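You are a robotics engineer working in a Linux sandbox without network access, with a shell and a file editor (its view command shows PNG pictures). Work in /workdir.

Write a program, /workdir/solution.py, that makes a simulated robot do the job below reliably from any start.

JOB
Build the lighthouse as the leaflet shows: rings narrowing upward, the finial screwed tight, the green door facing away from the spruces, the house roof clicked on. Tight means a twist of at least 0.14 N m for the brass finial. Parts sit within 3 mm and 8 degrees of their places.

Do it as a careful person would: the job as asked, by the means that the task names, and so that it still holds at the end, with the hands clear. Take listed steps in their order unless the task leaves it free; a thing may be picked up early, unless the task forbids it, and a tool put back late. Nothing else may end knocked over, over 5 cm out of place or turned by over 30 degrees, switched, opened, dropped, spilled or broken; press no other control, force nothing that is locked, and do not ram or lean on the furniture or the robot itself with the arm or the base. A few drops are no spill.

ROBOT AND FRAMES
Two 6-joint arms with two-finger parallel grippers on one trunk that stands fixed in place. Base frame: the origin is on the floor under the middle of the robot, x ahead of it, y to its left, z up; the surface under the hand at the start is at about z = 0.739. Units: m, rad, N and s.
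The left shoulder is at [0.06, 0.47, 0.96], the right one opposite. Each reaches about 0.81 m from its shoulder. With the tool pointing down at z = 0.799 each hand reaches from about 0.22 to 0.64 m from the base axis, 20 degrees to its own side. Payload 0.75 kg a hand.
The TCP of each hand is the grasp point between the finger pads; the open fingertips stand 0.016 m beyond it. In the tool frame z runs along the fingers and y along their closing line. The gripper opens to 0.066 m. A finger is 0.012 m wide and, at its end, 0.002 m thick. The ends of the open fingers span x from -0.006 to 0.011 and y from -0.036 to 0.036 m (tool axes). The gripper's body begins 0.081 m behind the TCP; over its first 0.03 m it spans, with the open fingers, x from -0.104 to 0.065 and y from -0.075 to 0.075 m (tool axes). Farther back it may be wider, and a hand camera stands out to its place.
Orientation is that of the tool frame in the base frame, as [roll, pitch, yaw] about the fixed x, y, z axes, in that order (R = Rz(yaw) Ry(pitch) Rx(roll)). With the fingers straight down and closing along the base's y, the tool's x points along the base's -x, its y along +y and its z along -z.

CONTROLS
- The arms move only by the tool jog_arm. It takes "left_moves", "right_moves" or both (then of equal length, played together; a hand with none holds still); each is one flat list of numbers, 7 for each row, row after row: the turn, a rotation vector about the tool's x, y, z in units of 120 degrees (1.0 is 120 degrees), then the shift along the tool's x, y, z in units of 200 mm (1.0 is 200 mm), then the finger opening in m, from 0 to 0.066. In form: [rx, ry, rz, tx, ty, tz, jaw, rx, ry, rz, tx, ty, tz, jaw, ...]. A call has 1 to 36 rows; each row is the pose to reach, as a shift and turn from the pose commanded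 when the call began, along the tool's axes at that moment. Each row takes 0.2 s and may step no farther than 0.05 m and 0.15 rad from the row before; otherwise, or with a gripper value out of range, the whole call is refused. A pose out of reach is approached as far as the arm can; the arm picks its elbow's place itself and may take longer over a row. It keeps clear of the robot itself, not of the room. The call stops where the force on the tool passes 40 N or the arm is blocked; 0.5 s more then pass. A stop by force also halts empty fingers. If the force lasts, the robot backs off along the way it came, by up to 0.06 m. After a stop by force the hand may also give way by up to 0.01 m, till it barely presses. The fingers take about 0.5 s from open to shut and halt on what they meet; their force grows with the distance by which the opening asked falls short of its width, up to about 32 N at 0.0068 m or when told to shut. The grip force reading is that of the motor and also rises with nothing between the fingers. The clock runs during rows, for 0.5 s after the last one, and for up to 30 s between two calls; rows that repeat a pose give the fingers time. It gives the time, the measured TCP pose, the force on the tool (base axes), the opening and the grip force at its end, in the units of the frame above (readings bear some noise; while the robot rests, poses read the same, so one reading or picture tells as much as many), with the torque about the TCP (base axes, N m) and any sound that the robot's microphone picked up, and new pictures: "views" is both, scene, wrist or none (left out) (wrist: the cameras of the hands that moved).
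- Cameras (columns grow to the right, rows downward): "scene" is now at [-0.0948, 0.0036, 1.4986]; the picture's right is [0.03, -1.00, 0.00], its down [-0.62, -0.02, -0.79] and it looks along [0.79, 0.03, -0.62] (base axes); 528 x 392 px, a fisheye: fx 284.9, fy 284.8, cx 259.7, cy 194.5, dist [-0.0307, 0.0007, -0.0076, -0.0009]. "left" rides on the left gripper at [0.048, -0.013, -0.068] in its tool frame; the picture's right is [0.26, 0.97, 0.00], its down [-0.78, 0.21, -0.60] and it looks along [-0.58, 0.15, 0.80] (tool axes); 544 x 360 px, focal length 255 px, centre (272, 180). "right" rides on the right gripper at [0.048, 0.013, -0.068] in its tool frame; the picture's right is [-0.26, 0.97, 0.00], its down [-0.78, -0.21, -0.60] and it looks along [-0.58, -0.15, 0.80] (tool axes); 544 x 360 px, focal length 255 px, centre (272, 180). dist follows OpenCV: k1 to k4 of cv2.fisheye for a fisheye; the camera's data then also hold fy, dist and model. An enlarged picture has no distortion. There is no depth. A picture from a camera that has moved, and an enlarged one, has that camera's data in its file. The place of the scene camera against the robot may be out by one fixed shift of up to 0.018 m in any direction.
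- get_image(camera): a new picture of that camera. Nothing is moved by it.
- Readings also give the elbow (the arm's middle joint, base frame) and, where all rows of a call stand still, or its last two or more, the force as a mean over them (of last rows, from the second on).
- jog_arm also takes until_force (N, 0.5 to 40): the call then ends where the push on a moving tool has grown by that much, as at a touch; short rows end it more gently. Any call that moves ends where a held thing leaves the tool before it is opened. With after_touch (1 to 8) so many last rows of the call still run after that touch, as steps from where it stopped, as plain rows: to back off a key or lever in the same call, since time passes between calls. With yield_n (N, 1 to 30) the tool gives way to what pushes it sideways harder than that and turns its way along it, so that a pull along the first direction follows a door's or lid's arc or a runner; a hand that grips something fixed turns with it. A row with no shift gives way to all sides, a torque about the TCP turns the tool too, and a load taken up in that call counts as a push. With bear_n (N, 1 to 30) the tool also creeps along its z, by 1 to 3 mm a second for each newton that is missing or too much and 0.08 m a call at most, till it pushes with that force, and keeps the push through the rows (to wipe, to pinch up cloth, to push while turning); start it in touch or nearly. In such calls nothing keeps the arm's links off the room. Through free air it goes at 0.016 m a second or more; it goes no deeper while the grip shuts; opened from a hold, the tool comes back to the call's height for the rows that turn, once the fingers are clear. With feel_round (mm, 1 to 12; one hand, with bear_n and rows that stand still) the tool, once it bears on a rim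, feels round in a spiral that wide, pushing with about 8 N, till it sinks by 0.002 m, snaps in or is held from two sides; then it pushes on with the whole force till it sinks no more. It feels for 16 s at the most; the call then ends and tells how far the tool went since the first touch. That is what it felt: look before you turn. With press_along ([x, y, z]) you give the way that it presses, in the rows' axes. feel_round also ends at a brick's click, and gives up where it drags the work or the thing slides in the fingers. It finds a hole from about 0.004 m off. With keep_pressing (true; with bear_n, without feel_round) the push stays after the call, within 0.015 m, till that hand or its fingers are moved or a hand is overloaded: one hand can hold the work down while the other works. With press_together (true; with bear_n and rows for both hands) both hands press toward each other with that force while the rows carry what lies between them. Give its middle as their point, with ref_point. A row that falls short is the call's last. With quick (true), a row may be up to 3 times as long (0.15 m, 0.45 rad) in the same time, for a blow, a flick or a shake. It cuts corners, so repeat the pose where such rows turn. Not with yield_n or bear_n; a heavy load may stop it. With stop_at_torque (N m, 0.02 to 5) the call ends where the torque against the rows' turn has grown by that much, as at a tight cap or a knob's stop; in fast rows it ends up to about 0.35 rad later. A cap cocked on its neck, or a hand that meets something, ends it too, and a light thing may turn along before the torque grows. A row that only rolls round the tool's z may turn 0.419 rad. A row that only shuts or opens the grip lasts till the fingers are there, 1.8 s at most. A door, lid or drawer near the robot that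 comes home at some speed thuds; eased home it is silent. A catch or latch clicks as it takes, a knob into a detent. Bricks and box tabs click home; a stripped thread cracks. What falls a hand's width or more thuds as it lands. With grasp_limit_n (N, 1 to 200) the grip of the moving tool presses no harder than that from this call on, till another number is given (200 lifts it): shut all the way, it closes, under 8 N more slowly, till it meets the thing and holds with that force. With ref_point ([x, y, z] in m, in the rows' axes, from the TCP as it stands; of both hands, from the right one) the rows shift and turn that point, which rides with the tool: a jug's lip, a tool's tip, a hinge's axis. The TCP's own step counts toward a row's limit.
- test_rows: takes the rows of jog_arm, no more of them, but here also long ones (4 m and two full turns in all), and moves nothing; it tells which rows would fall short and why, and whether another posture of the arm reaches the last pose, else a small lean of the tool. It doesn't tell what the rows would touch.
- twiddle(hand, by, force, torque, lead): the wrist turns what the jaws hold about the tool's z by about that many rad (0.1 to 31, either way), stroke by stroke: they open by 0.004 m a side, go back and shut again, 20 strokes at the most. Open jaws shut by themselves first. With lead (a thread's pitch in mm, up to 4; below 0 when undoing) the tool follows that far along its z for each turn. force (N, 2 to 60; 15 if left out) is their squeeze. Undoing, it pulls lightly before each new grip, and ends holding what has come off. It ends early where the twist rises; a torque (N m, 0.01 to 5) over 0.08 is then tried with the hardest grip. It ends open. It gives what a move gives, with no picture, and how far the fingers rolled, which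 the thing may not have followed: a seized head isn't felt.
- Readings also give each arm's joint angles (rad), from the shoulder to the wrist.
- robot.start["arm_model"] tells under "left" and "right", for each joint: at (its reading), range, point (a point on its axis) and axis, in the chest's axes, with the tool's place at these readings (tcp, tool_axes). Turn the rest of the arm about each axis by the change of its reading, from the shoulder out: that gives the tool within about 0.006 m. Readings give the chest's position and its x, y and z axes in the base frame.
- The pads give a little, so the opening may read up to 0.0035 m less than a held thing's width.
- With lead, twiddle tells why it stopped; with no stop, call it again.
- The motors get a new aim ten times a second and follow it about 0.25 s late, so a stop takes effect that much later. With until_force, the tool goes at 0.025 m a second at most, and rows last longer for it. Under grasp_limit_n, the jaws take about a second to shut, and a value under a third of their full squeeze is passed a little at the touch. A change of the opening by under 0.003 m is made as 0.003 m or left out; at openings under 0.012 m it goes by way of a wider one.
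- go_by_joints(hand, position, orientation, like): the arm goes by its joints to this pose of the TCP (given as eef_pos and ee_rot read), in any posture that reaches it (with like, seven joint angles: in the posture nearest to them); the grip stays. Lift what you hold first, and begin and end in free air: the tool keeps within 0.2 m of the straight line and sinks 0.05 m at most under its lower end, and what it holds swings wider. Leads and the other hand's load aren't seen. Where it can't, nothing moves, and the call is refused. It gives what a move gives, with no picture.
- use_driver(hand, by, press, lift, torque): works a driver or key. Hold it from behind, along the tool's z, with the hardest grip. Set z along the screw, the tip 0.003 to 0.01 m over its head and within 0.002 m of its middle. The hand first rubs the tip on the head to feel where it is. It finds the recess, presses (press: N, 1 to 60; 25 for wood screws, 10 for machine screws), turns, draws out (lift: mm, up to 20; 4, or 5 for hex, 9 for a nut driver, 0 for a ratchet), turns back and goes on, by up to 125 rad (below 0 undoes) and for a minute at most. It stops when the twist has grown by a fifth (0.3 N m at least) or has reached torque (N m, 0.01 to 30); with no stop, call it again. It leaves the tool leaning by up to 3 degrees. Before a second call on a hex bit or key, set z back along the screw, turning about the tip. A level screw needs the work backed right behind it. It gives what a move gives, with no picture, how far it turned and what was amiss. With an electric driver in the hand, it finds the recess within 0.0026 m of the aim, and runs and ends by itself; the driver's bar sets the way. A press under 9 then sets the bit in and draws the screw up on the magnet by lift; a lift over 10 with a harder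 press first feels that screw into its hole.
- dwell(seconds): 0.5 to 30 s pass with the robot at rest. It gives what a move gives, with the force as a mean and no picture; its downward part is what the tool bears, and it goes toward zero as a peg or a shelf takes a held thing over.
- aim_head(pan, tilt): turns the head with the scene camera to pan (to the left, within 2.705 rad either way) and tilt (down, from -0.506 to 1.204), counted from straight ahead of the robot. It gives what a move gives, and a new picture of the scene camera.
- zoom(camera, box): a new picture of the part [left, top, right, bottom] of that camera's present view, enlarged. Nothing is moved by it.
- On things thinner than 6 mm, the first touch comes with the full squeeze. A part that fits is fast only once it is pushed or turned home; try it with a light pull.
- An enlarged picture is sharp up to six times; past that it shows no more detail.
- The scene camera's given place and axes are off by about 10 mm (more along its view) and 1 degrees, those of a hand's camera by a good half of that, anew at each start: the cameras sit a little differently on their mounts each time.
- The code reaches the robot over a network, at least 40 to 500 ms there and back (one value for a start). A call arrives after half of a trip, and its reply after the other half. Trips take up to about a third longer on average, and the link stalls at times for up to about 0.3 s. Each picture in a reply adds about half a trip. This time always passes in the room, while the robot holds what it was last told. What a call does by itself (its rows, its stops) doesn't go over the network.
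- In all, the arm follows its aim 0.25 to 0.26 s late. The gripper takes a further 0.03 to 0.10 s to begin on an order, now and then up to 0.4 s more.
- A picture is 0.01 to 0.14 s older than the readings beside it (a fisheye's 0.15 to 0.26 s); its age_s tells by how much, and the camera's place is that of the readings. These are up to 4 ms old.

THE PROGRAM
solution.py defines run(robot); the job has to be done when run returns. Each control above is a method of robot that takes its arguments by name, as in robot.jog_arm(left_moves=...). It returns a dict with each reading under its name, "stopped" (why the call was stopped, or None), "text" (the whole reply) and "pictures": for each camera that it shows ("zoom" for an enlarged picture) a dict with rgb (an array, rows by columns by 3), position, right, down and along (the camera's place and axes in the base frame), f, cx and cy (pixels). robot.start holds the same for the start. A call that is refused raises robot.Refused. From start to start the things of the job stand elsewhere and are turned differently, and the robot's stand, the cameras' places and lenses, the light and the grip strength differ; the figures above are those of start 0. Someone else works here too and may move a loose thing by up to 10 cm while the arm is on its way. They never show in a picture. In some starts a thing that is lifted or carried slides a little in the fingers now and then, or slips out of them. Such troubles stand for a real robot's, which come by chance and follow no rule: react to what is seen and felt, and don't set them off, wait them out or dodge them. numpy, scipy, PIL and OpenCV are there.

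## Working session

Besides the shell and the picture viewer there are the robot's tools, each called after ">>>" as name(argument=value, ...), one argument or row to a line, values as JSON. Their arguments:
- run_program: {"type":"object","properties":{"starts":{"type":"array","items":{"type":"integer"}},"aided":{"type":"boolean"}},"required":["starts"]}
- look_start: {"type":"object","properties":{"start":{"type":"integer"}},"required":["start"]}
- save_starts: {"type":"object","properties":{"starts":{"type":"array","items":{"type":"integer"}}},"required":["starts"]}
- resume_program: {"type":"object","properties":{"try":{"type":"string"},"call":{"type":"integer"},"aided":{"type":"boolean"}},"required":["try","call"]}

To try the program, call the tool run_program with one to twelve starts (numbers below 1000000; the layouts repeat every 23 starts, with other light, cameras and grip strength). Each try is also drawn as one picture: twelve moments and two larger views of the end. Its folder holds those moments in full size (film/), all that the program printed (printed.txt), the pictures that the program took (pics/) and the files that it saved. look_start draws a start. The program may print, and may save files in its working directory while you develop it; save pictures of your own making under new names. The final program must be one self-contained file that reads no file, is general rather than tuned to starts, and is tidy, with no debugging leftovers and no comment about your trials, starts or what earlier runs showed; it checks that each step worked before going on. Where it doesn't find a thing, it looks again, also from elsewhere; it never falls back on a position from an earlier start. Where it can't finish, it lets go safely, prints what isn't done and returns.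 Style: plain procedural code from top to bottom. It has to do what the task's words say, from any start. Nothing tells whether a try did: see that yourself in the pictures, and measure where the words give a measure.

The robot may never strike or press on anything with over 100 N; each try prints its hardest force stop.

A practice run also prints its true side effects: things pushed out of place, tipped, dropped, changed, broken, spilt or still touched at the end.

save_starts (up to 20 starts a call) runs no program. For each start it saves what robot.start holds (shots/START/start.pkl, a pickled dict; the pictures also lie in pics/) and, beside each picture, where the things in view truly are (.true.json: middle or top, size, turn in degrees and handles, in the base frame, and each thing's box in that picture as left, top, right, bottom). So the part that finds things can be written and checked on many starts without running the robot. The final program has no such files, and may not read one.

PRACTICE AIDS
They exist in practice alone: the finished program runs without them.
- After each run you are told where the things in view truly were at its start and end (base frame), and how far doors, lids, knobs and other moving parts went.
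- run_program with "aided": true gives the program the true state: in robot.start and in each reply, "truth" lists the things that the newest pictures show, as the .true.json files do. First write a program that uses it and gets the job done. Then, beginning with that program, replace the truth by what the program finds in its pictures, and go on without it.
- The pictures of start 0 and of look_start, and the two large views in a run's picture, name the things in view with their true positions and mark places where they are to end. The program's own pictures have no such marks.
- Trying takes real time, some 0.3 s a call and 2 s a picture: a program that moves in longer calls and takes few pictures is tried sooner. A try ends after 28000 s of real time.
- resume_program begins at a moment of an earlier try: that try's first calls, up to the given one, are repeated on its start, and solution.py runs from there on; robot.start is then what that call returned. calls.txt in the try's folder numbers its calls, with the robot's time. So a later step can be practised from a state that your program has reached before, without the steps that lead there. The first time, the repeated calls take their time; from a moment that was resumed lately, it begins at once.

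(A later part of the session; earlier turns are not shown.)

>>> run_program(
  starts=[1045,1005,1007,1008,1003,1009],
)

```text
start 1045: the program ran to its end; ended at 2332 s after 1026 calls; force stops 0; side effects: none; picture: runs/052_start1045/film.png
truly, at the start (base frame, m): granite ledge middle [0.572, 0.049, 0.842], turned 90.0 degrees; tower plinth middle [0.396, 0.229, 0.749], turned 112.0 degrees; large red ring middle [0.522, 0.373, 0.762], turned -88.0 degrees; large white ring middle [0.408, 0.517, 0.745], turned 162.0 degrees; medium red ring middle [0.63, 0.351, 0.762], turned 177.0 degrees; medium white ring middle [0.4, 0.376, 0.762], turned -71.0 degrees; small red ring middle [0.626, 0.488, 0.762], turned 165.0 degrees; small white ring middle [0.524, 0.293, 0.762], turned -88.0 degrees; railed gallery middle [0.519, 0.452, 0.761], turned -88.0 degrees; amber lens middle [0.446, -0.298, 0.763], turned -179.0 degrees; lantern window middle [0.443, -0.196, 0.765], turned -88.0 degrees; lantern dome middle [0.531, 0.233, 0.744], turned -173.0 degrees; keeper house middle [0.451, -0.125, 0.769], turned 175.0 degrees; brick chimney middle [0.377, -0.134, 0.751], turned -168.0 degrees; oil shed middle [0.567, -0.367, 0.749], turned -76.0 degrees; toy spruce middle [0.631, -0.124, 0.775], turned -88.0 degrees
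truly, at the end (base frame, m): granite ledge middle [0.384, 0.031, 0.842], turned 23.0 degrees; tower plinth middle [0.303, 0.028, 0.761], turned 100.0 degrees; large red ring middle [0.303, 0.028, 0.777], turned -125.0 degrees; large white ring middle [0.303, 0.028, 0.797], turned 143.0 degrees; medium red ring middle [0.303, 0.028, 0.817], turned -7.0 degrees; medium white ring middle [0.303, 0.028, 0.836], turned 116.0 degrees; small red ring middle [0.304, 0.028, 0.856], turned 10.0 degrees; railed gallery middle [0.303, 0.028, 0.896], turned -154.0 degrees; lantern window middle [0.302, 0.027, 0.908], turned -83.0 degrees; lantern dome middle [0.303, 0.028, 0.931], turned -167.0 degrees; keeper house middle [0.404, 0.012, 0.768], turned 23.0 degrees; brick chimney middle [0.404, 0.012, 0.809], turned -156.0 degrees; oil shed middle [0.474, 0.03, 0.768], turned 23.0 degrees; toy spruce middle [0.371, 0.086, 0.779], turned -21.0 degrees; toy spruce middle [0.414, 0.103, 0.779], turned -50.0 degrees; toy spruce middle [0.461, 0.088, 0.779], turned -175.0 degrees
The lighthouse is built.

start 1005: the program ran to its end; ended at 2061 s after 1027 calls; force stops 0; side effects: none; picture: runs/052_start1005/film.png
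truly, at the start (base frame, m): granite ledge middle [0.522, -0.017, 0.849], turned 4.0 degrees; tower plinth middle [0.483, 0.17, 0.75], turned 82.0 degrees; large red ring middle [0.505, 0.308, 0.771], turned -164.0 degrees; large white ring middle [0.387, 0.431, 0.763], turned -33.0 degrees; medium red ring middle [0.639, 0.173, 0.754], turned 121.0 degrees; medium white ring middle [0.379, 0.268, 0.754], turned 82.0 degrees; small red ring middle [0.637, 0.399, 0.771], turned -138.0 degrees; small white ring middle [0.558, 0.19, 0.763], turned -140.0 degrees; railed gallery middle [0.525, 0.394, 0.77], turned -87.0 degrees; amber lens middle [0.37, -0.202, 0.755], turned -145.0 degrees; lantern window middle [0.396, -0.226, 0.759], turned -85.0 degrees; lantern dome middle [0.631, 0.289, 0.77], turned -77.0 degrees; keeper house middle [0.517, -0.204, 0.777], turned 28.0 degrees; brick chimney middle [0.419, -0.374, 0.76], turned -87.0 degrees; oil shed middle [0.699, -0.339, 0.761], turned -50.0 degrees; toy spruce middle [0.644, -0.181, 0.784], turned -87.0 degrees
truly, at the end (base frame, m): granite ledge middle [0.421, -0.042, 0.849], turned 32.0 degrees; large red ring middle [0.344, -0.057, 0.785], turned 18.0 degrees; large white ring middle [0.344, -0.057, 0.805], turned 57.0 degrees; medium red ring middle [0.344, -0.057, 0.824], turned 156.0 degrees; medium white ring middle [0.344, -0.058, 0.844], turned -11.0 degrees; small red ring middle [0.344, -0.057, 0.863], turned 165.0 degrees; small white ring middle [0.345, -0.057, 0.882], turned -163.0 degrees; railed gallery middle [0.344, -0.057, 0.901], turned 177.0 degrees; amber lens middle [0.344, -0.057, 0.912], turned -74.0 degrees; lantern window middle [0.344, -0.057, 0.913], turned -104.0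 degrees; lantern dome middle [0.344, -0.057, 0.936], turned -119.0 degrees; keeper house middle [0.444, -0.058, 0.777], turned 32.0 degrees; brick chimney middle [0.444, -0.057, 0.816], turned -58.0 degrees; oil shed middle [0.509, -0.03, 0.777], turned 32.0 degrees; toy spruce middle [0.401, 0.01, 0.788], turned -11.0 degrees; toy spruce middle [0.44, 0.031, 0.788], turned -28.0 degrees
The lighthouse is built.

start 1007: the program ran to its end; ended at 2346 s after 1013 calls; force stops 0; side effects: none; picture: runs/052_start1007/film.png
truly, at the start (base frame, m): granite ledge middle [0.484, -0.01, 0.84], turned -77.0 degrees; tower plinth middle [0.396, 0.155, 0.755], turned -167.0 degrees; large red ring middle [0.416, 0.287, 0.761], turned -6.0 degrees; large white ring middle [0.36, 0.401, 0.755], turned -26.0 degrees; medium red ring middle [0.55, 0.225, 0.761], turned -167.0 degrees; medium white ring middle [0.328, 0.293, 0.744], turned -82.0 degrees; small red ring middle [0.631, 0.348, 0.744], turned -83.0 degrees; small white ring middle [0.483, 0.18, 0.761], turned 36.0 degrees; railed gallery middle [0.475, 0.365, 0.76], turned -83.0 degrees; amber lens middle [0.404, -0.246, 0.745], turned -6.0 degrees; lantern window middle [0.388, -0.409, 0.747], turned 9.0 degrees; lantern dome middle [0.543, 0.304, 0.76], turned 156.0 degrees; keeper house middle [0.499, -0.282, 0.768], turned 69.0 degrees; brick chimney middle [0.363, -0.307, 0.75], turned 32.0 degrees; oil shed middle [0.63, -0.393, 0.768], turned -11.0 degrees; toy spruce middle [0.552, -0.138, 0.751], turned -7.0 degrees
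truly, at the end (base frame, m): granite ledge middle [0.409, 0.021, 0.84], turned -36.0 degrees; tower plinth middle [0.367, 0.088, 0.76], turned -175.0 degrees; large red ring middle [0.367, 0.088, 0.776], turned 6.0 degrees; large white ring middle [0.367, 0.088, 0.795], turned 106.0 degrees; medium red ring middle [0.367, 0.088, 0.815], turned -37.0 degrees; medium white ring middle [0.368, 0.088, 0.834], turned -170.0 degrees; small red ring middle [0.367, 0.088, 0.854], turned -127.0 degrees; railed gallery middle [0.367, 0.089, 0.893], turned -122.0 degrees; lantern dome middle [0.368, 0.088, 0.927], turned 131.0 degrees; keeper house middle [0.403, -0.006, 0.767], turned -36.0 degrees; oil shed middle [0.454, -0.056, 0.767], turned -36.0 degrees; toy spruce middle [0.497, -0.016, 0.778], turned 25.0 degrees; toy spruce middle [0.486, 0.031, 0.778], turned -48.0 degrees; toy spruce middle [0.451, 0.06, 0.778], turned 48.0 degrees; fog bell middle [0.33, 0.013, 0.771], turned 58.0 degrees; brass finial middle [0.367, 0.088, 0.948], turned 149.0 degrees
The lighthouse is built.

start 1008: the program ran to its end; ended at 2480 s after 1127 calls; force stops 0; side effects: none; picture: runs/052_start1008/film.png
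truly, at the start (base frame, m): granite ledge middle [0.523, -0.04, 0.85], turned -174.0 degrees; tower plinth middle [0.422, 0.166, 0.762], turned -111.0 degrees; large red ring middle [0.548, 0.265, 0.768], turned -88.0 degrees; large white ring middle [0.393, 0.405, 0.751], turned 11.0 degrees; medium red ring middle [0.599, 0.107, 0.751], turned 152.0 degrees; medium white ring middle [0.453, 0.269, 0.768], turned -54.0 degrees; small red ring middle [0.607, 0.345, 0.768], turned 102.0 degrees; small white ring middle [0.511, 0.17, 0.768], turned -176.0 degrees; railed gallery middle [0.545, 0.345, 0.768], turned -88.0 degrees; amber lens middle [0.38, -0.253, 0.752], turned 73.0 degrees; lantern window middle [0.424, -0.342, 0.754], turned -45.0 degrees; lantern dome middle [0.612, 0.226, 0.768], turned 154.0 degrees; keeper house middle [0.547, -0.249, 0.775], turned 20.0 degrees; brick chimney middle [0.453, -0.285, 0.774], turned -106.0 degrees; oil shed middle [0.633, -0.46, 0.759], turned 13.0 degrees; toy spruce middle [0.598, -0.185, 0.776], turned 25.0 degrees
truly, at the end (base frame, m): granite ledge middle [0.38, -0.044, 0.85], turned 127.0 degrees; large red ring middle [0.402, -0.123, 0.784], turned -23.0 degrees; large white ring middle [0.402, -0.122, 0.804], turned 27.0 degrees; medium red ring middle [0.402, -0.122, 0.824], turned -173.0 degrees; medium white ring middle [0.402, -0.123, 0.844], turned -154.0 degrees; small red ring middle [0.401, -0.122, 0.864], turned 74.0 degrees; railed gallery middle [0.402, -0.122, 0.904], turned 125.0 degrees; amber lens middle [0.402, -0.123, 0.915], turned 127.0 degrees; lantern window middle [0.401, -0.124, 0.917], turned -23.0 degrees; lantern dome middle [0.402, -0.122, 0.94], turned 53.0 degrees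; keeper house middle [0.395, -0.019, 0.774], turned 127.0 degrees; oil shed middle [0.359, 0.045, 0.775], turned 128.0 degrees; toy spruce middle [0.328, -0.07, 0.786], turned -27.0 degrees; toy spruce middle [0.302, -0.031, 0.786], turned -56.0 degrees; toy spruce middle [0.305, 0.019, 0.786], turned -3.0 degrees; fog bell middle [0.46, -0.059, 0.779], turned 39.0 degrees
plinth: no grasp leads to its place
small red ring: stopped in row 11 (left hand): the held thing left the tool; the commanded pose is now the measured one
The lighthouse is built.

start 1003: the program ran to its end; ended at 1981 s after 1005 calls; force stops 0; side effects: none; picture: runs/052_start1003/film.png
truly, at the start (base frame, m): granite ledge middle [0.521, 0.008, 0.855], turned -171.0 degrees; tower plinth middle [0.41, 0.206, 0.769], turned -134.0 degrees; large red ring middle [0.495, 0.265, 0.773], turned -56.0 degrees; large white ring middle [0.391, 0.405, 0.773], turned -128.0 degrees; medium red ring middle [0.598, 0.32, 0.773], turned 84.0 degrees; medium white ring middle [0.37, 0.326, 0.756], turned 138.0 degrees; small red ring middle [0.664, 0.394, 0.765], turned 102.0 degrees; small white ring middle [0.556, 0.163, 0.756], turned 55.0 degrees; railed gallery middle [0.512, 0.392, 0.773], turned -84.0 degrees; amber lens middle [0.394, -0.238, 0.758], turned -66.0 degrees; lantern window middle [0.409, -0.273, 0.76], turned 33.0 degrees; lantern dome middle [0.634, 0.183, 0.756], turned 5.0 degrees; keeper house middle [0.6, -0.181, 0.781], turned 27.0 degrees; brick chimney middle [0.447, -0.377, 0.762], turned 159.0 degrees; oil shed middle [0.569, -0.449, 0.761], turned 108.0 degrees; toy spruce middle [0.728, -0.157, 0.77], turned 128.0 degrees
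truly, at the end (base frame, m): granite ledge middle [0.362, -0.027, 0.855], turned 95.0 degrees; tower plinth middle [0.338, -0.106, 0.773], turned -175.0 degrees; large red ring middle [0.338, -0.106, 0.789], turned -117.0 degrees; large white ring middle [0.338, -0.105, 0.809], turned -3.0 degrees; medium red ring middle [0.338, -0.105, 0.829], turned -56.0 degrees; medium white ring middle [0.338, -0.105, 0.849], turned 37.0 degrees; small red ring middle [0.338, -0.106, 0.869], turned 18.0 degrees; small white ring middle [0.339, -0.105, 0.889], turned 64.0 degrees; railed gallery middle [0.339, -0.105, 0.908], turned 124.0 degrees; amber lens middle [0.339, -0.105, 0.919], turned -102.0 degrees; lantern window middle [0.338, -0.106, 0.921], turned 34.0 degrees; lantern dome middle [0.339, -0.105, 0.944], turned 6.0 degrees; keeper house middle [0.387, -0.014, 0.78], turned 95.0 degrees; oil shed middle [0.392, 0.059, 0.78], turned -85.0 degrees; toy spruce middle [0.332, 0.065, 0.791], turned -159.0 degrees; toy spruce middle [0.303, 0.024, 0.791], turned -81.0 degrees
spruce: no grasp leads to its place
The lighthouse is built.

start 1009: the program ran to its end; ended at 6296 s after 2540 calls; force stops 0; side effects: none; picture: runs/052_start1009/film.png
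truly, at the start (base frame, m): granite ledge middle [0.515, 0.029, 0.853], turned -96.0 degrees; tower plinth middle [0.43, 0.243, 0.762], turned 149.0 degrees; large red ring middle [0.574, 0.32, 0.772], turned -96.0 degrees; large white ring middle [0.494, 0.459, 0.767], turned -6.0 degrees; medium red ring middle [0.624, 0.178, 0.765], turned -125.0 degrees; medium white ring middle [0.469, 0.336, 0.772], turned -94.0 degrees; small red ring middle [0.676, 0.443, 0.764], turned -172.0 degrees; small white ring middle [0.545, 0.189, 0.764], turned 117.0 degrees; railed gallery middle [0.401, 0.33, 0.754], turned -97.0 degrees; amber lens middle [0.416, -0.215, 0.774], turned -149.0 degrees; lantern window middle [0.35, -0.179, 0.758], turned 131.0 degrees; lantern dome middle [0.639, 0.31, 0.772], turned -48.0 degrees; keeper house middle [0.497, -0.194, 0.779], turned -144.0 degrees; brick chimney middle [0.362, -0.303, 0.761], turned 147.0 degrees; oil shed middle [0.494, -0.351, 0.78], turned -171.0 degrees; toy spruce middle [0.446, -0.112, 0.78], turned 87.0 degrees
truly, at the end (base frame, m): granite ledge middle [0.464, 0.058, 0.853], turned -61.0 degrees; tower plinth middle [0.453, 0.138, 0.772], turned -125.0 degrees; large red ring middle [0.452, 0.138, 0.787], turned -137.0 degrees; large white ring middle [0.453, 0.138, 0.807], turned 161.0 degrees; medium red ring middle [0.453, 0.138, 0.827], turned 178.0 degrees; medium white ring middle [0.453, 0.138, 0.847], turned -61.0 degrees; small red ring middle [0.453, 0.138, 0.868], turned 119.0 degrees; small white ring middle [0.452, 0.138, 0.888], turned -163.0 degrees; railed gallery middle [0.453, 0.138, 0.907], turned -69.0 degrees; amber lens middle [0.453, 0.138, 0.918], turned -61.0 degrees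; lantern window middle [0.452, 0.136, 0.919], turned -121.0 degrees; lantern dome middle [0.452, 0.138, 0.942], turned -84.0 degrees; keeper house middle [0.446, 0.036, 0.778], turned -61.0 degrees; oil shed middle [0.472, -0.033, 0.779], turned 119.0 degrees; toy spruce middle [0.539, 0.035, 0.79], turned 149.0 degrees; toy spruce middle [0.529, -0.014, 0.79], turned -133.0 degrees
roof: no grasp leads to its place
chimney: it is nowhere to be seen
chimney: it is nowhere to be seen
chimney: it is nowhere to be seen
chimney: it is nowhere to be seen
chimney: it is nowhere to be seen
chimney: it is nowhere to be seen
chimney: it is nowhere to be seen
chimney: it is nowhere to be seen
chimney: it is nowhere to be seen
chimney: it is nowhere to be seen
chimney: it is nowhere to be seen
chimney: it is nowhere to be seen
chimney: it is nowhere to be seen
chimney: it is nowhere to be seen
chimney: it is nowhere to be seen
chimney: it is nowhere to be seen
chimney: it is nowhere to be seen
chimney: it is nowhere to be seen
chimney: it is nowhere to be seen
chimney: it is nowhere to be seen
chimney: it is nowhere to be seen
chimney: it is nowhere to be seen
chimney: it is nowhere to be seen
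chimney: it is nowhere to be seen
chimney: it is nowhere to be seen
chimney: it is nowhere to be seen
chimney: it is nowhere to be seen
chimney: it is nowhere to be seen
chimney: it is nowhere to be seen
chimney: it is nowhere to be seen
chimney: it is nowhere to be seen
chimney: it is nowhere to be seen
chimney: it is nowhere to be seen
chimney: it is nowhere to be seen
chimney: it is nowhere to be seen
chimney: it is nowhere to be seen
Not in place or not fast: chimney
```

```bash
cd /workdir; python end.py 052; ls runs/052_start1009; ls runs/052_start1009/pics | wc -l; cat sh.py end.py
```

```text
calls.txt
film
film.png
pics
printed.txt
solution.py
2206
import sys,glob,os,cv2,numpy as np
# sh.py RUN cols width n n n ... : pictures by file number -> tmp/a.png
d=glob.glob(f'/workdir/runs/*{sys.argv[1]}')[-1]; cols,W=int(sys.argv[2]),int(sys.argv[3]); H=W*360//544; ims=[]
fs={int(os.path.basename(f).split('_')[0]):f for f in glob.glob(d+'/pics/*.png')}
sel=[]
for a in sys.argv[4:]:
    if ':' in a: lo,hi=map(int,a.split(':')); sel+=[k for k in sorted(fs) if lo<=k<=hi]
    else: sel.append(int(a))
for i in sel:
    f=fs[i]; im=cv2.imread(f); k=min(W/im.shape[1],H/im.shape[0]); im=cv2.resize(im,(int(im.shape[1]*k),int(im.shape[0]*k)),interpolation=cv2.INTER_AREA); c=np.zeros((H,W,3),np.uint8); c[:im.shape[0],:im.shape[1]]=im[:H,:W]
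    cv2.putText(c,os.path.basename(f)[:-4],(3,14),0,.45,(0,255,255),1); ims.append(c)
ims+=[ims[0]*0]*(-len(ims)%cols); cv2.imwrite('/workdir/tmp/a.png',np.vstack([np.hstack(ims[i:i+cols]) for i in range(0,len(ims),cols)]))
import sys,glob,os,cv2,numpy as np
# end.py RUNPREFIX : first zoom of the last run of zooms (the ledge) of each run -> tmp/a.png
ims=[]; W=500
for d in sorted(glob.glob(f'/workdir/runs/{sys.argv[1]}*')):
    fs={int(os.path.basename(f).split('_')[0]):f for f in glob.glob(d+'/pics/*.png')}; fs=[fs[k] for k in sorted(fs)]
    i=len(fs)-1
    while 'zoom' in fs[i-1]: i-=1
    im=cv2.resize(cv2.imread(fs[i]),(W,W),interpolation=cv2.INTER_AREA)
    cv2.putText(im,d[-4:]+' '+os.path.basename(fs[i])[:-4],(3,14),0,.5,(0,255,255),1); ims.append(im)
ims+=[ims[0]*0]*(-len(ims)%3); cv2.imwrite('/workdir/tmp/a.png',np.vstack([np.hstack(ims[i:i+3]) for i in range(0,len(ims),3)]))
```

View /workdir/runs/052_start1009/film.png

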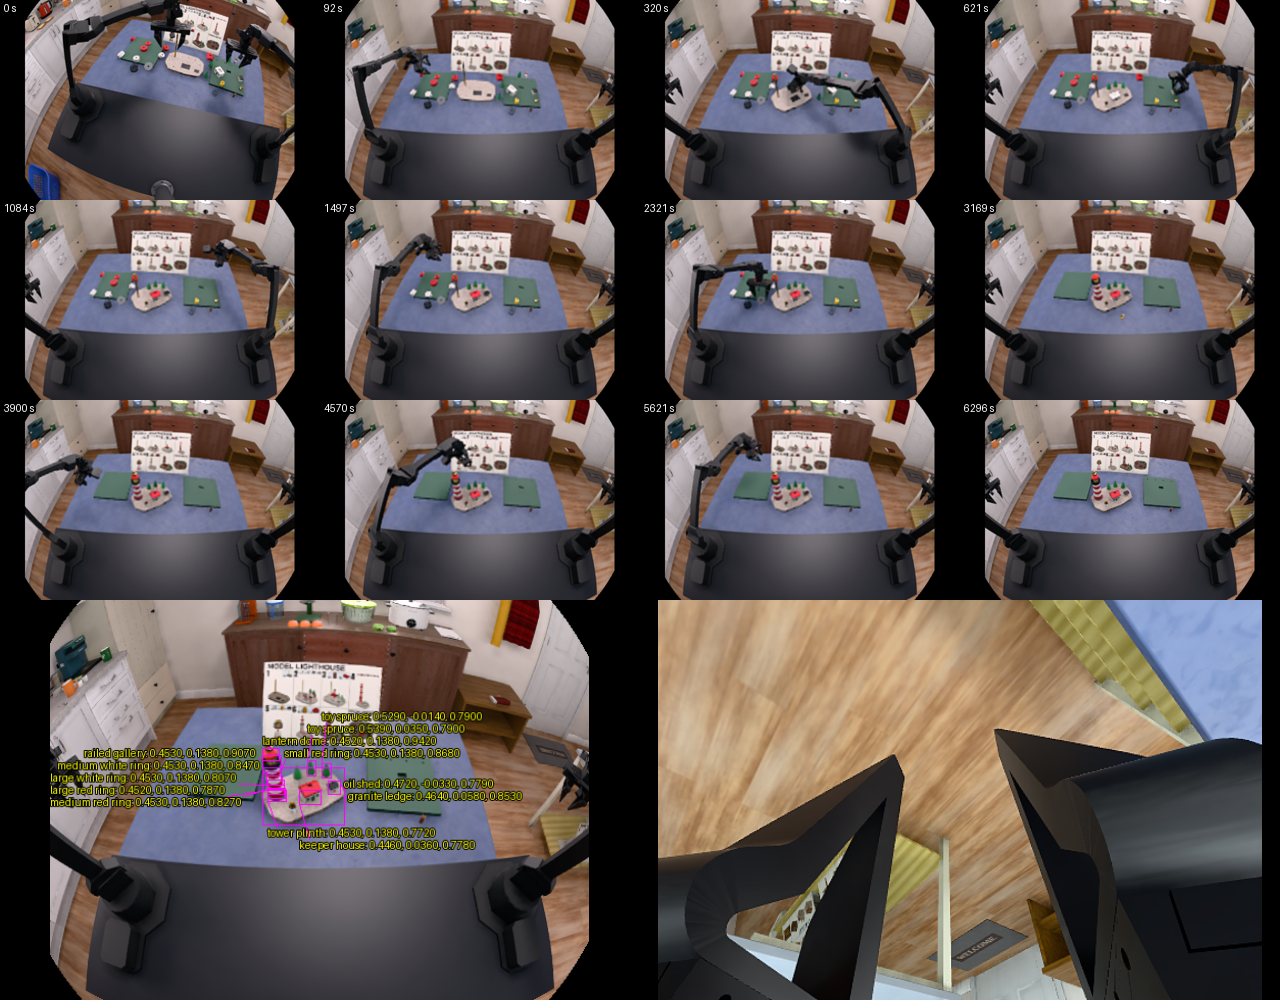

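```bash
cd /workdir && cat src/52_parts.py
```

```text
# ---------------------------------------------------------------- finding the parts


def slabs(w):
    """Pose, outline and height of the ledge and the mats."""
    return [(w.ledge, LEDGE_RIM, DECK * MM), *((T, PAD_RIM, MAT_THICKNESS * MM) for T in w.mats)]


def outside(rim, points):
    """How far points lie outside an outline."""
    return (points[:, :2] @ rim[:, :2].T + rim[:, 2]).max(1)


def grounded(w, part, T, eye):
    """The poses on the line of sight from eye through T at which a part can rest, by how little they cut into things."""
    ray = apply(T, part.middle) - eye
    foot = apply(T, part.shell)[:, 2].min() - w.table
    sinks = {0, part.socket} if T[2, 2] > 0.9 and part.name in PEGGED else {0}
    options = []
    for on, sink in [(None, 0), *itertools.product(range(3), sinks)]:
        level = 0 if on is None else slabs(w)[on][2] * w.size - sink
        U = shifted(T, ray * (level - foot) / ray[2])
        cut = 0
        for k, (slab, rim, top) in enumerate(slabs(w)):
            points = apply(inv(slab) @ U, part.middle[None] if k == on else part.shell)
            beyond = outside(rim, points)
            cut = max(cut, beyond[0] if k == on else np.minimum(-beyond, top - points[:, 2]).max())
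        options.append((cut, U))
    goal = goal_of(w, part)
    U = shifted(T, ray * ((goal[:2, 3] - eye[:2]) @ ray[:2] / (ray[:2] @ ray[:2]) - 1))
    if norm(apply(U, part.middle)[:2] - goal[:2, 3]) < 0.6 * part.radius and -0.02 < (U - goal)[2, 3] < entry(w, part) + 0.02:
        options = [option for option in options if not part.on_rod or norm((option[1] - goal)[:2, 3]) > 0.7 * part.radius]
        options += [(0, shifted(U, ray * (height - (U - goal)[2, 3]) / ray[2])) for height in {0, part.socket, max((U - goal)[2, 3], 0)}]
    options.sort(key=lambda option: option[0])
    return [U for cut, U in options if cut < options[0][0] + 4 * MM]


def screens(w, pic, part, T):
    """What may hide a part near T in a picture, with poses in the camera's frame."""
    eye, C = pic['camera'][:3, 3], inv(pic['camera'])
    ray = unit(apply(T, part.middle) - eye)
    near = [(other.mesh, other.T) for other in w.parts if other is not part and other.T is not None
            and norm(np.cross(apply(other.T, other.middle) - eye, ray)) < 0.07]
    return [*pic.get('screens', []), *((mesh, C @ U) for mesh, U in [(LEDGE, w.ledge), *((PAD, mat) for mat in w.mats), *near])]


def fit_part(w, part, pics, T, tilt, height, reaches=(8, 5, 3), aside=6 * MM):
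    """Fits a part to pictures, of which the last is trusted most; tilt, height and aside tell how far T may be off."""
    def moved(x):
        return nudged(T @ pose(p=part.middle), x) @ pose(p=-part.middle)

    sights = [dict(pic=pic, mesh=part.mesh, others=screens(w, pic, part, T), count=120,
                   place=lambda x, C=inv(pic['camera']), earlier=pic is not pics[-1]: C @ shifted(moved(x), earlier * x[6:]))
              for pic in pics]
    x = fit(sights, [aside, aside, height, tilt, tilt, 0.2] + [2 * MM] * 3, reaches)[0]
    score = 0.8 * part.radius * (T[2, 2] > 0.8 and not any('hand' in pic for pic in pics))  # from afar, upright is likelier
    for s in sights:
        line, (alike, area) = s['line'], filling(s['pic'], part.mesh, s['place'](x), s['others'])
        score += (s['hit'] - 0.55).sum() * line['spacing'] * line['pixel'] + (alike - 0.9) * area / (5 * MM)
        support = s['support'] * min(1, 3 * line['share']) * min(1, alike / 0.7)
    return SimpleNamespace(T=moved(x), support=support, score=score, sights=sights)


def lookalikes(part, T):
    """The poses in which the part has nearly the same outline as at T."""
    turns = [about(2, np.pi / 8) if part.name in REVERSIBLE else about(0, np.pi)]
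    if part.boxy:
        turns = [R for R in CUBE_TURNS if np.trace(R) < 2]
    return [T @ pose(R, part.middle - R @ part.middle) for R in turns]


def likeliest(expected, rivals):
    """The expected fit, unless a rival is clearly better."""
    return best_of([expected, *(rival for rival in rivals if rival.score > expected.score + 6 * MM)])


def levelled(part, T):
    """T turned onto the nearest face of the part."""
    down = -T[2, :3]
    faces = np.array([-Z, *part.faces]) @ about(2, part.round * np.arctan2(down[1], down[0])).T
    return T @ pose(shortest_turn(faces[np.argmax(faces @ down)], down), part.middle) @ pose(p=-part.middle)


def slid(w, part, pic, T):
    """T moved a little along the table, to where it goes best with a picture."""
    U = pic['camera'] @ slide(pic, part.mesh, inv(pic['camera']) @ T, 7 * MM, 0, screens(w, pic, part, T), 8)[1]
    return on_ray(U, pic['camera'], T[2, 3])


def refine(w, part, pics, T):
    """The resting pose near T that explains the pictures best; flat on a face, unless it clearly leans."""
    def best_near(guess, tilt, height):
        return best_of(fit_part(w, part, pics, V, tilt, height) for U in grounded(w, part, guess, eye)
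                       for V in (U, slid(w, part, pics[-1], U)))

    eye = pics[0]['camera'][:3, 3]
    free = best_near(T, 0.15, MM)
    free = likeliest(free, (fit_part(w, part, pics, V, 0.15, MM) for U in lookalikes(part, free.T) for V in grounded(w, part, U, eye)))
    flat = best_near(levelled(part, free.T), 1e-4, 0.7 * MM)
    if part.name == 'plinth' and abs(free.T[2, 2]) > 0.99:  # a slight lean can mimic the taper that it has the other way up
        other = best_near(lookalikes(part, flat.T)[0], 1e-4, 0.7 * MM)
        return max(flat, other, key=lambda found: found.score + 8 * MM * found.T[2, 2])
    return flat if flat.support > free.support - 0.04 and flat.score > 0.8 * free.score else free


def attitudes(part, effort):
    """Turns to try for a part: upright; then on each of its faces; then any."""
    any_way = [about(2, spin) @ about(1, tilt) @ -Z for tilt in np.arange(20, 90 if part.name in REVERSIBLE else 180, 20) * DEG
               for spin in ([0] if part.round else np.arange(0, 360 / len(part.turns), 45) * DEG)]
    for down in ([-Z], [face for face in part.faces if face[2] > -0.99], any_way)[effort]:
        count = int(1 + 19 * abs(down[0])) if part.round else (24, 24, 16)[effort]
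        for heading in np.arange(count if effort or part.round else count // len(part.turns)) * 2 * np.pi / count:
            yield about(2, heading) @ shortest_turn(down, -Z)


def explained(w, pic):
    """The pixels that show the fingers or known parts, and the paints of the ledge and the leaflet."""
    C = inv(pic['camera'])
    canvas = np.full(pic['rgb'].shape[:2], 255, np.uint8)
    things = [*pic.get('screens', []), *((part.mesh, C @ part.T) for part in w.parts if part.T is not None)]
    for mesh, T in sorted(things, key=lambda thing: -thing[1][2, 3]):
        paint_map(pic, mesh, T, canvas)
    shown = (canvas != 255) & (likeness(pic['tone'], np.minimum(canvas, WIRE)) + (canvas >= DARK) > 0.1)
    return shown, paint_map(pic, LEDGE, C @ w.ledge, paint_map(pic, leaflet_mesh(*w.leaflet), C))


def unlike_table(w, pic):
    """From 0.3 to 1, how much each pixel of a picture differs from the usual tone of the tabletop."""
    tones = np.stack(pic['tone'], -1)
    flat, points = top_view({**pic, 'rgb': tones}, w.table)
    usual = np.median(flat[(w.tabletop > 0) & inside(pic, project(pic, points))], axis=0)
    return 1 - 0.7 / (1 + norm((tones - usual) / np.float32([0.05, 0.05, 0.3]), axis=2) ** 3)


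def seeds(w, pic, paint, known, count):
    """Points over the table where a picture shows patches of a paint that nothing known explains."""
    if paint == WIRE:
        shown = np.minimum(cv2.morphologyEx(pic['tone'][2], cv2.MORPH_BLACKHAT, np.ones((7, 7))), 0.6) * 3
    else:
        shown = likeness(pic['tone'], paint) * (1 - (known[1] == STONE) * likeness(pic['tone'], STONE)) * unlike_table(w, pic)
    taken = cv2.dilate(np.uint8(known[0] | (known[1] == (SHADE if paint >= WHITE else BRASS))), np.ones((5, 5)))
    shown, points = top_view({**pic, 'rgb': np.pad((shown * (1 - taken))[3:-3, 3:-3], 3)}, w.table + 0.025)
    blob = (cv2.GaussianBlur(shown, (0, 0), 4 if paint >= WHITE else 2.2) - cv2.GaussianBlur(shown, (0, 0), 16)) * w.tabletop
    out = []
    while len(out) < count and blob.max() > 0.08:
        out.append(points.reshape(-1, 3)[blob.argmax()])
        blob[norm(points - out[-1], axis=2) < 0.024] = 0
    return out


def search(w, part, pic, seed, effort):
    """The likeliest poses of a part round a seed."""
    C, eye = inv(pic['camera']), pic['camera'][:3, 3]
    others = screens(w, pic, part, pose(p=seed))
    others = [other for other in others if hidden(apply(C, seed + 0.02 * np.array([X, -X, Y, -Y])), *other).any()]
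    tries = sorted((slide(pic, part.blurred, C @ pose(R, seed - R @ part.middle), 0.01 + part.radius / 2, 0, others, 9)
                    for R in attitudes(part, effort)), key=lambda tried: -tried[0])
    return [fit_part(w, part, [pic], T, 0.2, 2 * MM, (10, 6, 4, 3)) for score, rough in tries[:4 + effort] if score > 0.2
            for T in grounded(w, part, pic['camera'] @ rough, eye)]


def is_new(w, pic, known, part, T):
    """Whether a part at T is in its place, or else before the leaflet, within the picture and not mostly on pixels that are known."""
    uv = project(pic, apply(T, part.shell[None] * 0.8 + 0.2 * part.middle))
    shown = sample(np.float32(known[0]), uv).mean() < 0.6 and inside(pic, uv).mean() > (0.95 if 'hand' in pic else 0.5)
    return shown and behind(w.leaflet, apply(T, part.middle)) < -0.25 * part.radius or sits(part, T, goal_of(w, part), 8 * MM, 10 * DEG)


def misses(part, T):
    """How often a hand has sought the part at T in vain."""
    return sum(norm(apply(T - U, part.middle)) < 0.012 for U in part.missed)


def find_parts(w, pic, wanted=None):
    """Looks in a picture for the parts whose place is unknown, for a wanted one also round its goal; the clearest are taken first."""
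    pic['tone'] = tone(pic['rgb'])
    offers = []
    for effort, enough in enumerate((0.8, 0.75, 0.7 if 'hand' in pic else 0.55)):
        missing = {part.name: part for part in w.parts if part.T is None}
        known = explained(w, pic)
        spots = {paint: seeds(w, pic, paint, known, 2 + 2 * sum(paint in part.paints for part in w.parts if part.T is None))
                 for paint in {paint for part in missing.values() for paint in part.paints}}
        offers += [(part.name, found) for part in missing.values() for paint in part.paints for seed in spots[paint]
                   for found in search(w, part, pic, seed, effort)]
        if wanted and wanted.T is None:
            offers += [(wanted.name, found) for height in (0, wanted.socket)
                       for found in search(w, wanted, pic, apply(goal_of(w, wanted), wanted.middle + height * Z), effort)]
        for name, found in sorted(offers, key=lambda offer: -offer[1].score):
            part = next((part for part in [wanted, *w.parts] if part and part.name == name and part.T is None), None)
            if part and found.support > enough - 0.1 and found.score > 0 and is_new(w, pic, known, part, found.T):
                found = refine(w, part, [pic], found.T)
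                if found.support > min(enough + 0.1 * misses(part, found.T), 0.85) and is_new(w, pic, known, part, found.T):
                    part.T, part.seen = found.T, [pic]
                    known = explained(w, pic)


def review(w, pic):
    """Finds the mats anew if they have moved, and forgets the places of the parts that a picture from the head does not show there."""
    C = inv(w.head)
    things = [(LEDGE, C @ w.ledge), *((part.mesh, C @ part.T) for part in w.parts if part.T is not None)]
    for k, mat in enumerate(w.mats):
        found = fit_flat(pic, PAD, mat, others=things)
        if found.score < 0.6:
            found = best_of([found, fit_mat(pic, find_mats(pic, w.ledge)[k])])
        w.mats[k] = found.T
    w.furniture = furniture(w)
    for part in w.parts:
        built_in = part.done and (part.on_rod or any(other.base is part and other.done for other in w.parts))
        if part.T is not None and not built_in:
            found = fit_part(w, part, [pic], part.T, 0.02, MM, (5, 3))
            if found.support < (0.3 if part.done else 0.55) and found.sights[0]['line']['share'] > 0.5:
                part.T, part.done = None, False
```

View /workdir/tmp/a.png

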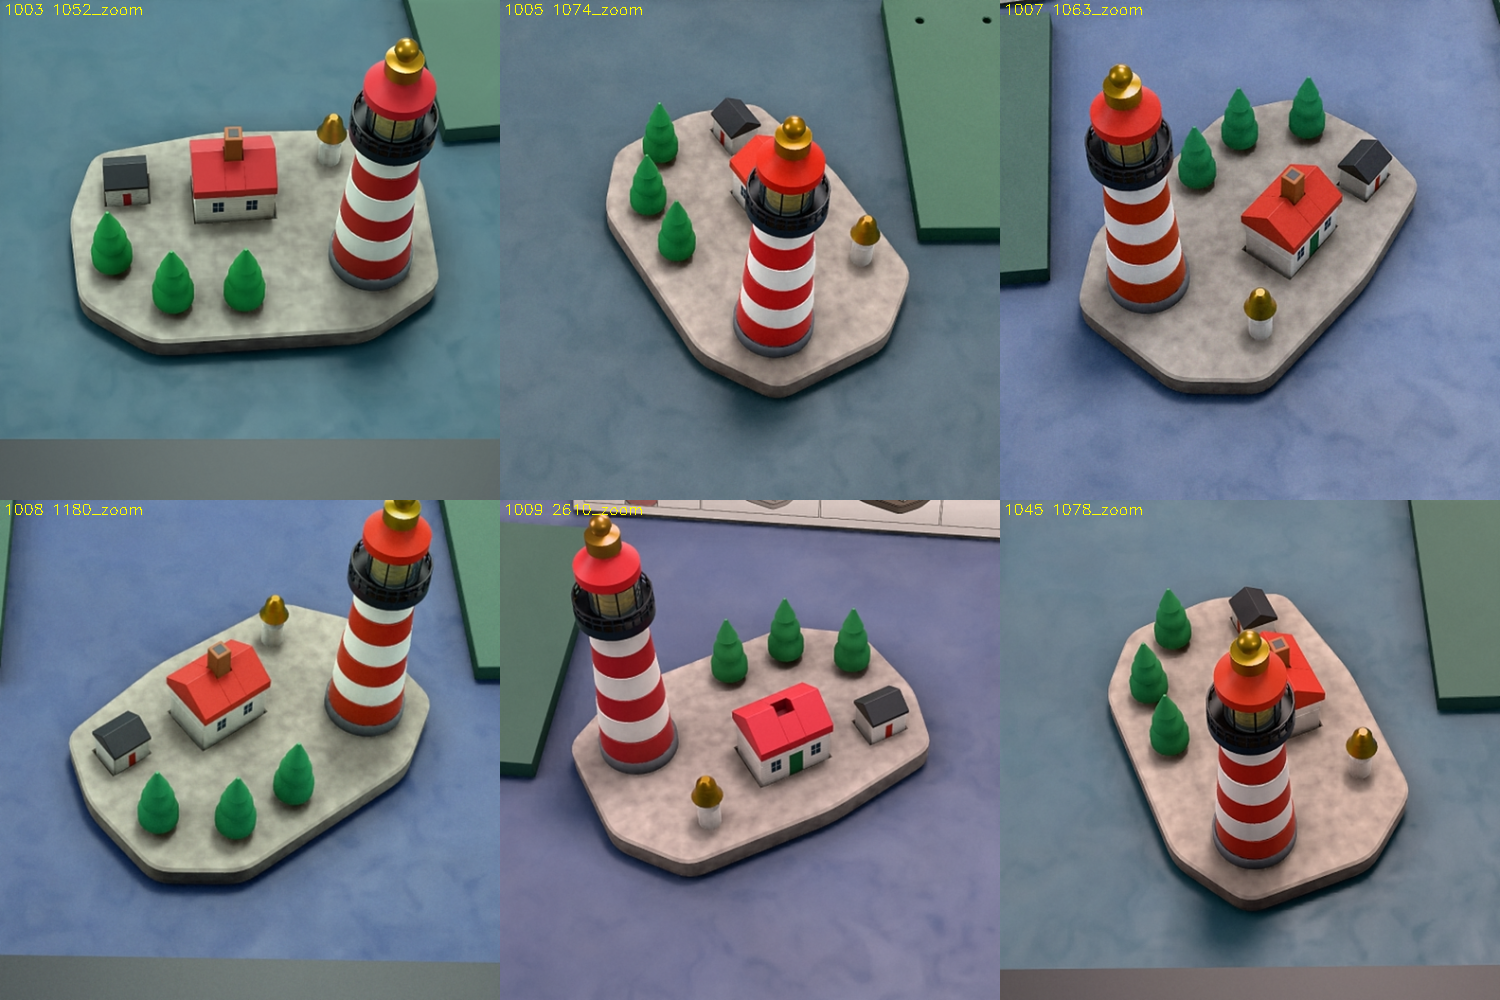

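```bash
cd /workdir && cat src/25_colour.py; grep -n -i chimney src/*.py | cut -c1-220; cat tmp/det2.py; cat tmp/cal0.py; cat rp.py; ls runs/052_start1009/pics | grep png | sort -n | head -50 | tr '\n' ' '
```

```text
# ---------------------------------------------------------------- colours

# For each paint, the ranges of log(red/green), log(blue/green) and log(brightness/128).
PAINT = np.float32([ranges for _, ranges in sorted({
    RED: [(0.58, 2.8), (-2.0, 1.0), (-1.1, 0.9)],
    GREEN: [(-2.6, -0.56), (-1.2, -0.32), (-0.9, 0.8)],
    BRASS: [(0.0, 0.44), (-3.0, -0.5), (-1.1, 0.6)],
    AMBER: [(0.03, 0.42), (-3.4, -0.3), (-0.3, 0.9)],
    BRICK: [(0.27, 0.75), (-1.7, -0.2), (-1.3, 0.6)],
    WOOD: [(0.05, 0.35), (-0.9, -0.18), (-1.0, 0.6)],
    BARK: [(0.25, 0.75), (-1.0, -0.2), (-1.4, 0.1)],
    WHITE: [(-0.08, 0.05), (-0.07, 0.04), (-0.35, 0.9)],
    GREY: [(-0.11, 0.0), (-0.01, 0.08), (-1.3, 0.45)],
    BLACK: [(-0.15, 0.06), (-0.06, 0.09), (-3.0, -0.15)],
    STONE: [(0.0, 0.1), (-0.11, -0.02), (0.1, 0.8)],
    SHADE: [(-0.12, 0.2), (-0.2, 0.12), (-1.3, 0.0)],
    MAT: [(-0.45, -0.19), (-0.24, -0.05), (-0.4, 0.5)],
    SHEEN: [(-0.4, 0.6), (-3.0, -0.3), (-3.0, 0.7)],
    DARK: [(-1.2, 0.6), (-0.6, 0.7), (-3.0, -0.55)],
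    WIRE: [(-1.2, 0.6), (-0.6, 0.7), (-3.0, -0.3)],
    GLASS: [(-3.0, 3.0), (-3.0, 3.0), (-3.0, 0.9)],
}.items())])
STONE_COLOUR = np.array([205, 195, 182])


def tone(rgb):
    r, g, b = np.moveaxis(np.log(rgb + np.float32(8)), -1, 0)
    return r - g, b - g, np.maximum(np.maximum(r, g), b) - np.float32(np.log(136))


def likeness(tones, paint):
    """From 0 to 1, how well tones go with a paint; a sheen may make it paler, and give black any hue."""
    pale = np.clip(1.4 - 1.6 * tones[2], 0.5, 1)
    low, high = PAINT[paint, :, 0], PAINT[paint, :, 1]
    red, blue, light = (t - np.clip(t, np.minimum(low[..., k], low[..., k] * pale), np.maximum(high[..., k], high[..., k] * pale))
                        for k, t in enumerate(tones))
    spread = 0.03 + 0.02 * np.exp(-1.5 * tones[2]) + ((paint == BLACK) & (tones[2] < -1.05))
    d = (red ** 2 + blue ** 2) / spread ** 2 + (light / 0.2) ** 2
    return 1 / (1 + d * np.sqrt(d))


def prepare(picture, gain=1):
    """A picture made ready for fitting, with the camera's pose as the robot gives it."""
    u, _, v = np.linalg.svd(np.column_stack([picture['right'], picture['down'], picture['along']]))
    return dict(rgb=cv2.GaussianBlur(picture['rgb'] * np.float32(gain) * np.ones(3, np.float32), (0, 0), 0.6), f=picture['f'],
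                centre=np.array([picture['cx'], picture['cy']]) - 0.5, given=pose(u @ v, picture['position']))


src/22_kit.py:86:    'chimney': block([(0, 0, 0), (11.7, 11.7, 0), (11.7, 11.7, 34), (7.1, 7.1, 34), (0, 0, 34)], [BRICK] * 3 + [BLACK]),
src/22_kit.py:116:    ('chimney', HOUSE_POCKET, HOUSE_FOOT + 43.3, 16, 4, [(Y, 11.7, 26, 0), (Y, 11.7, 14, 1), (Z, 34, 17, 2)]),
# head detection on the mosaic of a run, against truth
import sys,time,resource; sys.path.insert(0,'/workdir')
from ct import *
run=sys.argv[1]; d=folder(run); k=min(int(f.split('/w')[-1][:-4]) for f in glob.glob(d+'/w[0-9]*.pkl'))
w=base(run); pic=scene(run,k); old=[(p.name,p.T) for p in w.parts]; w.parts=new_kit(w.size); t=time.time(); S.find_parts(w,pic); out=[]
for q in w.parts:
    if q.T is None: out.append(f'{q.name} MISSING'); continue
    e=error(run,k,w,q,q.T) if 'truth' in fl(run)[1][0][2] else None
    if e is not None and (norm(e[:3])>6 or 12<abs(e[3]) and not (abs(e[3])>168 and q.name in ('lens',)) or abs(e[4])>6): out.append(f'{q.name} {np.round(e).astype(int).tolist()}')
    if e is None and min([norm((T-q.T)[:3,3]) for n,T in old if n==q.name and T is not None]+[1])>.004: out.append(f'{q.name} changed')
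    if q.found.support<.72: out.append(f'({q.name} {q.found.support:.2f})')
P(run,f'{time.time()-t:.0f}s {resource.getrusage(0).ru_maxrss//1024}MB mean {np.mean([q.found.support for q in w.parts if q.T is not None]):.3f}',*out)
# collect calibration inputs of runs -> tmp/cal/RUN.pkl
import sys; sys.path.insert(0,'/workdir')
from ct import *
class Rep(Pics):
    def __getattr__(s,name):
        if name in('zoom','get_image'): return Pics.__getattr__(s,name)
        def f(**kw):
            k=next(i for i in range(s.k+1,len(s.L)) if s.L[i][0] in('zoom','get_image'))
            return dict(next(l[2] for l in s.L[k::-1] if 'left_eef_pos' in l[2]),stopped=None,text='')
        return f
class Got(Exception): pass
def inputs(run):
    r=Rep(run,0); d=folder(run); st=dict(r.L[0][2]); st['pictures']={c:dict(p,rgb=np.full((392,528,3) if c=='scene' else (360,544,3),100,np.uint8)) for c,p in st['pictures'].items()}; r.start=st
    w=new_world(r); c0=S.calibrate; t0,p0=S.travel,S.park
    def c(w,rounds): raise Got(rounds)
    S.calibrate=c; S.travel=S.park=lambda w,*a: note(w,r.dwell())
    try: get_bearings(w)
    except Got as e: rounds=e.args[0]
    finally: S.calibrate=c0; S.travel,S.park=t0,p0
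    return w,rounds
RUNS='019_start0 019_start3 019_start5 019_start7 020_start2 020_start4 020_start6 020_start9 021_start1 021_start8 021_start10 021_start11 027_start33 027_start24 027_start26 027_start29'.split()
if __name__=='__main__':
    run=sys.argv[1]; w,rounds=inputs(run); f0=S.fit; K=[]
    S.fit=lambda s,*a,**k:(K.append(s),f0(s,*a,**k))[1]
    S.calibrate(w,rounds); ss=[s for s in K[-1] if s['pic'] is rounds[0][1][0]][:4]
    P([round(s['support'],2) for s in ss],[round(np.arctan2(T[1,0],T[0,0])/DEG) for T in w.mats])
    for h in HANDS: P(h,[round(float(s['support']),1) for s in K[-1] if s['pic'].get('hand')==h and s['mesh'] is PAD and len(s['hit'])>30])
    im=ss[0]['pic']['rgb'].clip(0,255).astype(np.uint8).copy()
    for s in ss:
        for p,h in zip(s['line']['uv'],s['hit']): cv2.circle(im,(int(p[0]*16),int(p[1]*16)),30,(0,255,255) if h>.5 else (255,0,255),-1,cv2.LINE_AA,4)
    Image.fromarray(im[:,250:2250]).resize((1700,765)).save('/workdir/tmp/a.png')
from dev import *
cv2.setNumThreads(1)
class Replay:
    class Refused(Exception): pass
    def __init__(s, d):
        s.L = load(d, False); s.k = 0; s.start = s.get()
    def get(s):
        r = s.L[s.k][2]
        for p in r['pictures'].values(): p['rgb'] = np.array(Image.open(p['file']).convert('RGB'))
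        return r
    def __getattr__(s, name):
        def f(**kw):
            if name == 'jog_arm' and s.L[s.k + 1][0] != name: return s.last
            s.k += 1
            while s.L[s.k][0] != name: s.k += 1
            while name == 'jog_arm' and s.L[s.k + 1][0] == name: s.k += 1
            r = s.get()
            if 'left_eef_pos' in r: s.last = r
            return r
        return f
000_left.png 000_right.png 000_scene.png 007_scene.png 009_zoom.png 010_zoom.png 011_zoom.png 012_zoom.png 013_zoom.png 014_zoom.png 015_zoom.png 016_zoom.png 017_zoom.png 019_zoom.png 020_zoom.png 023_left.png 025_left.png 028_left.png 030_left.png 033_left.png 036_left.png 038_left.png 041_left.png 043_left.png 047_left.png 050_left.png 053_left.png 057_zoom.png 061_right.png 063_right.png 067_right.png 069_right.png 072_right.png 074_right.png 077_right.png 079_right.png 082_right.png 084_right.png 087_right.png 089_right.png 094_zoom.png 095_zoom.png 097_zoom.png 098_zoom.png 099_zoom.png 100_zoom.png 101_zoom.png 102_zoom.png 103_zoom.png 104_zoom.png 
```

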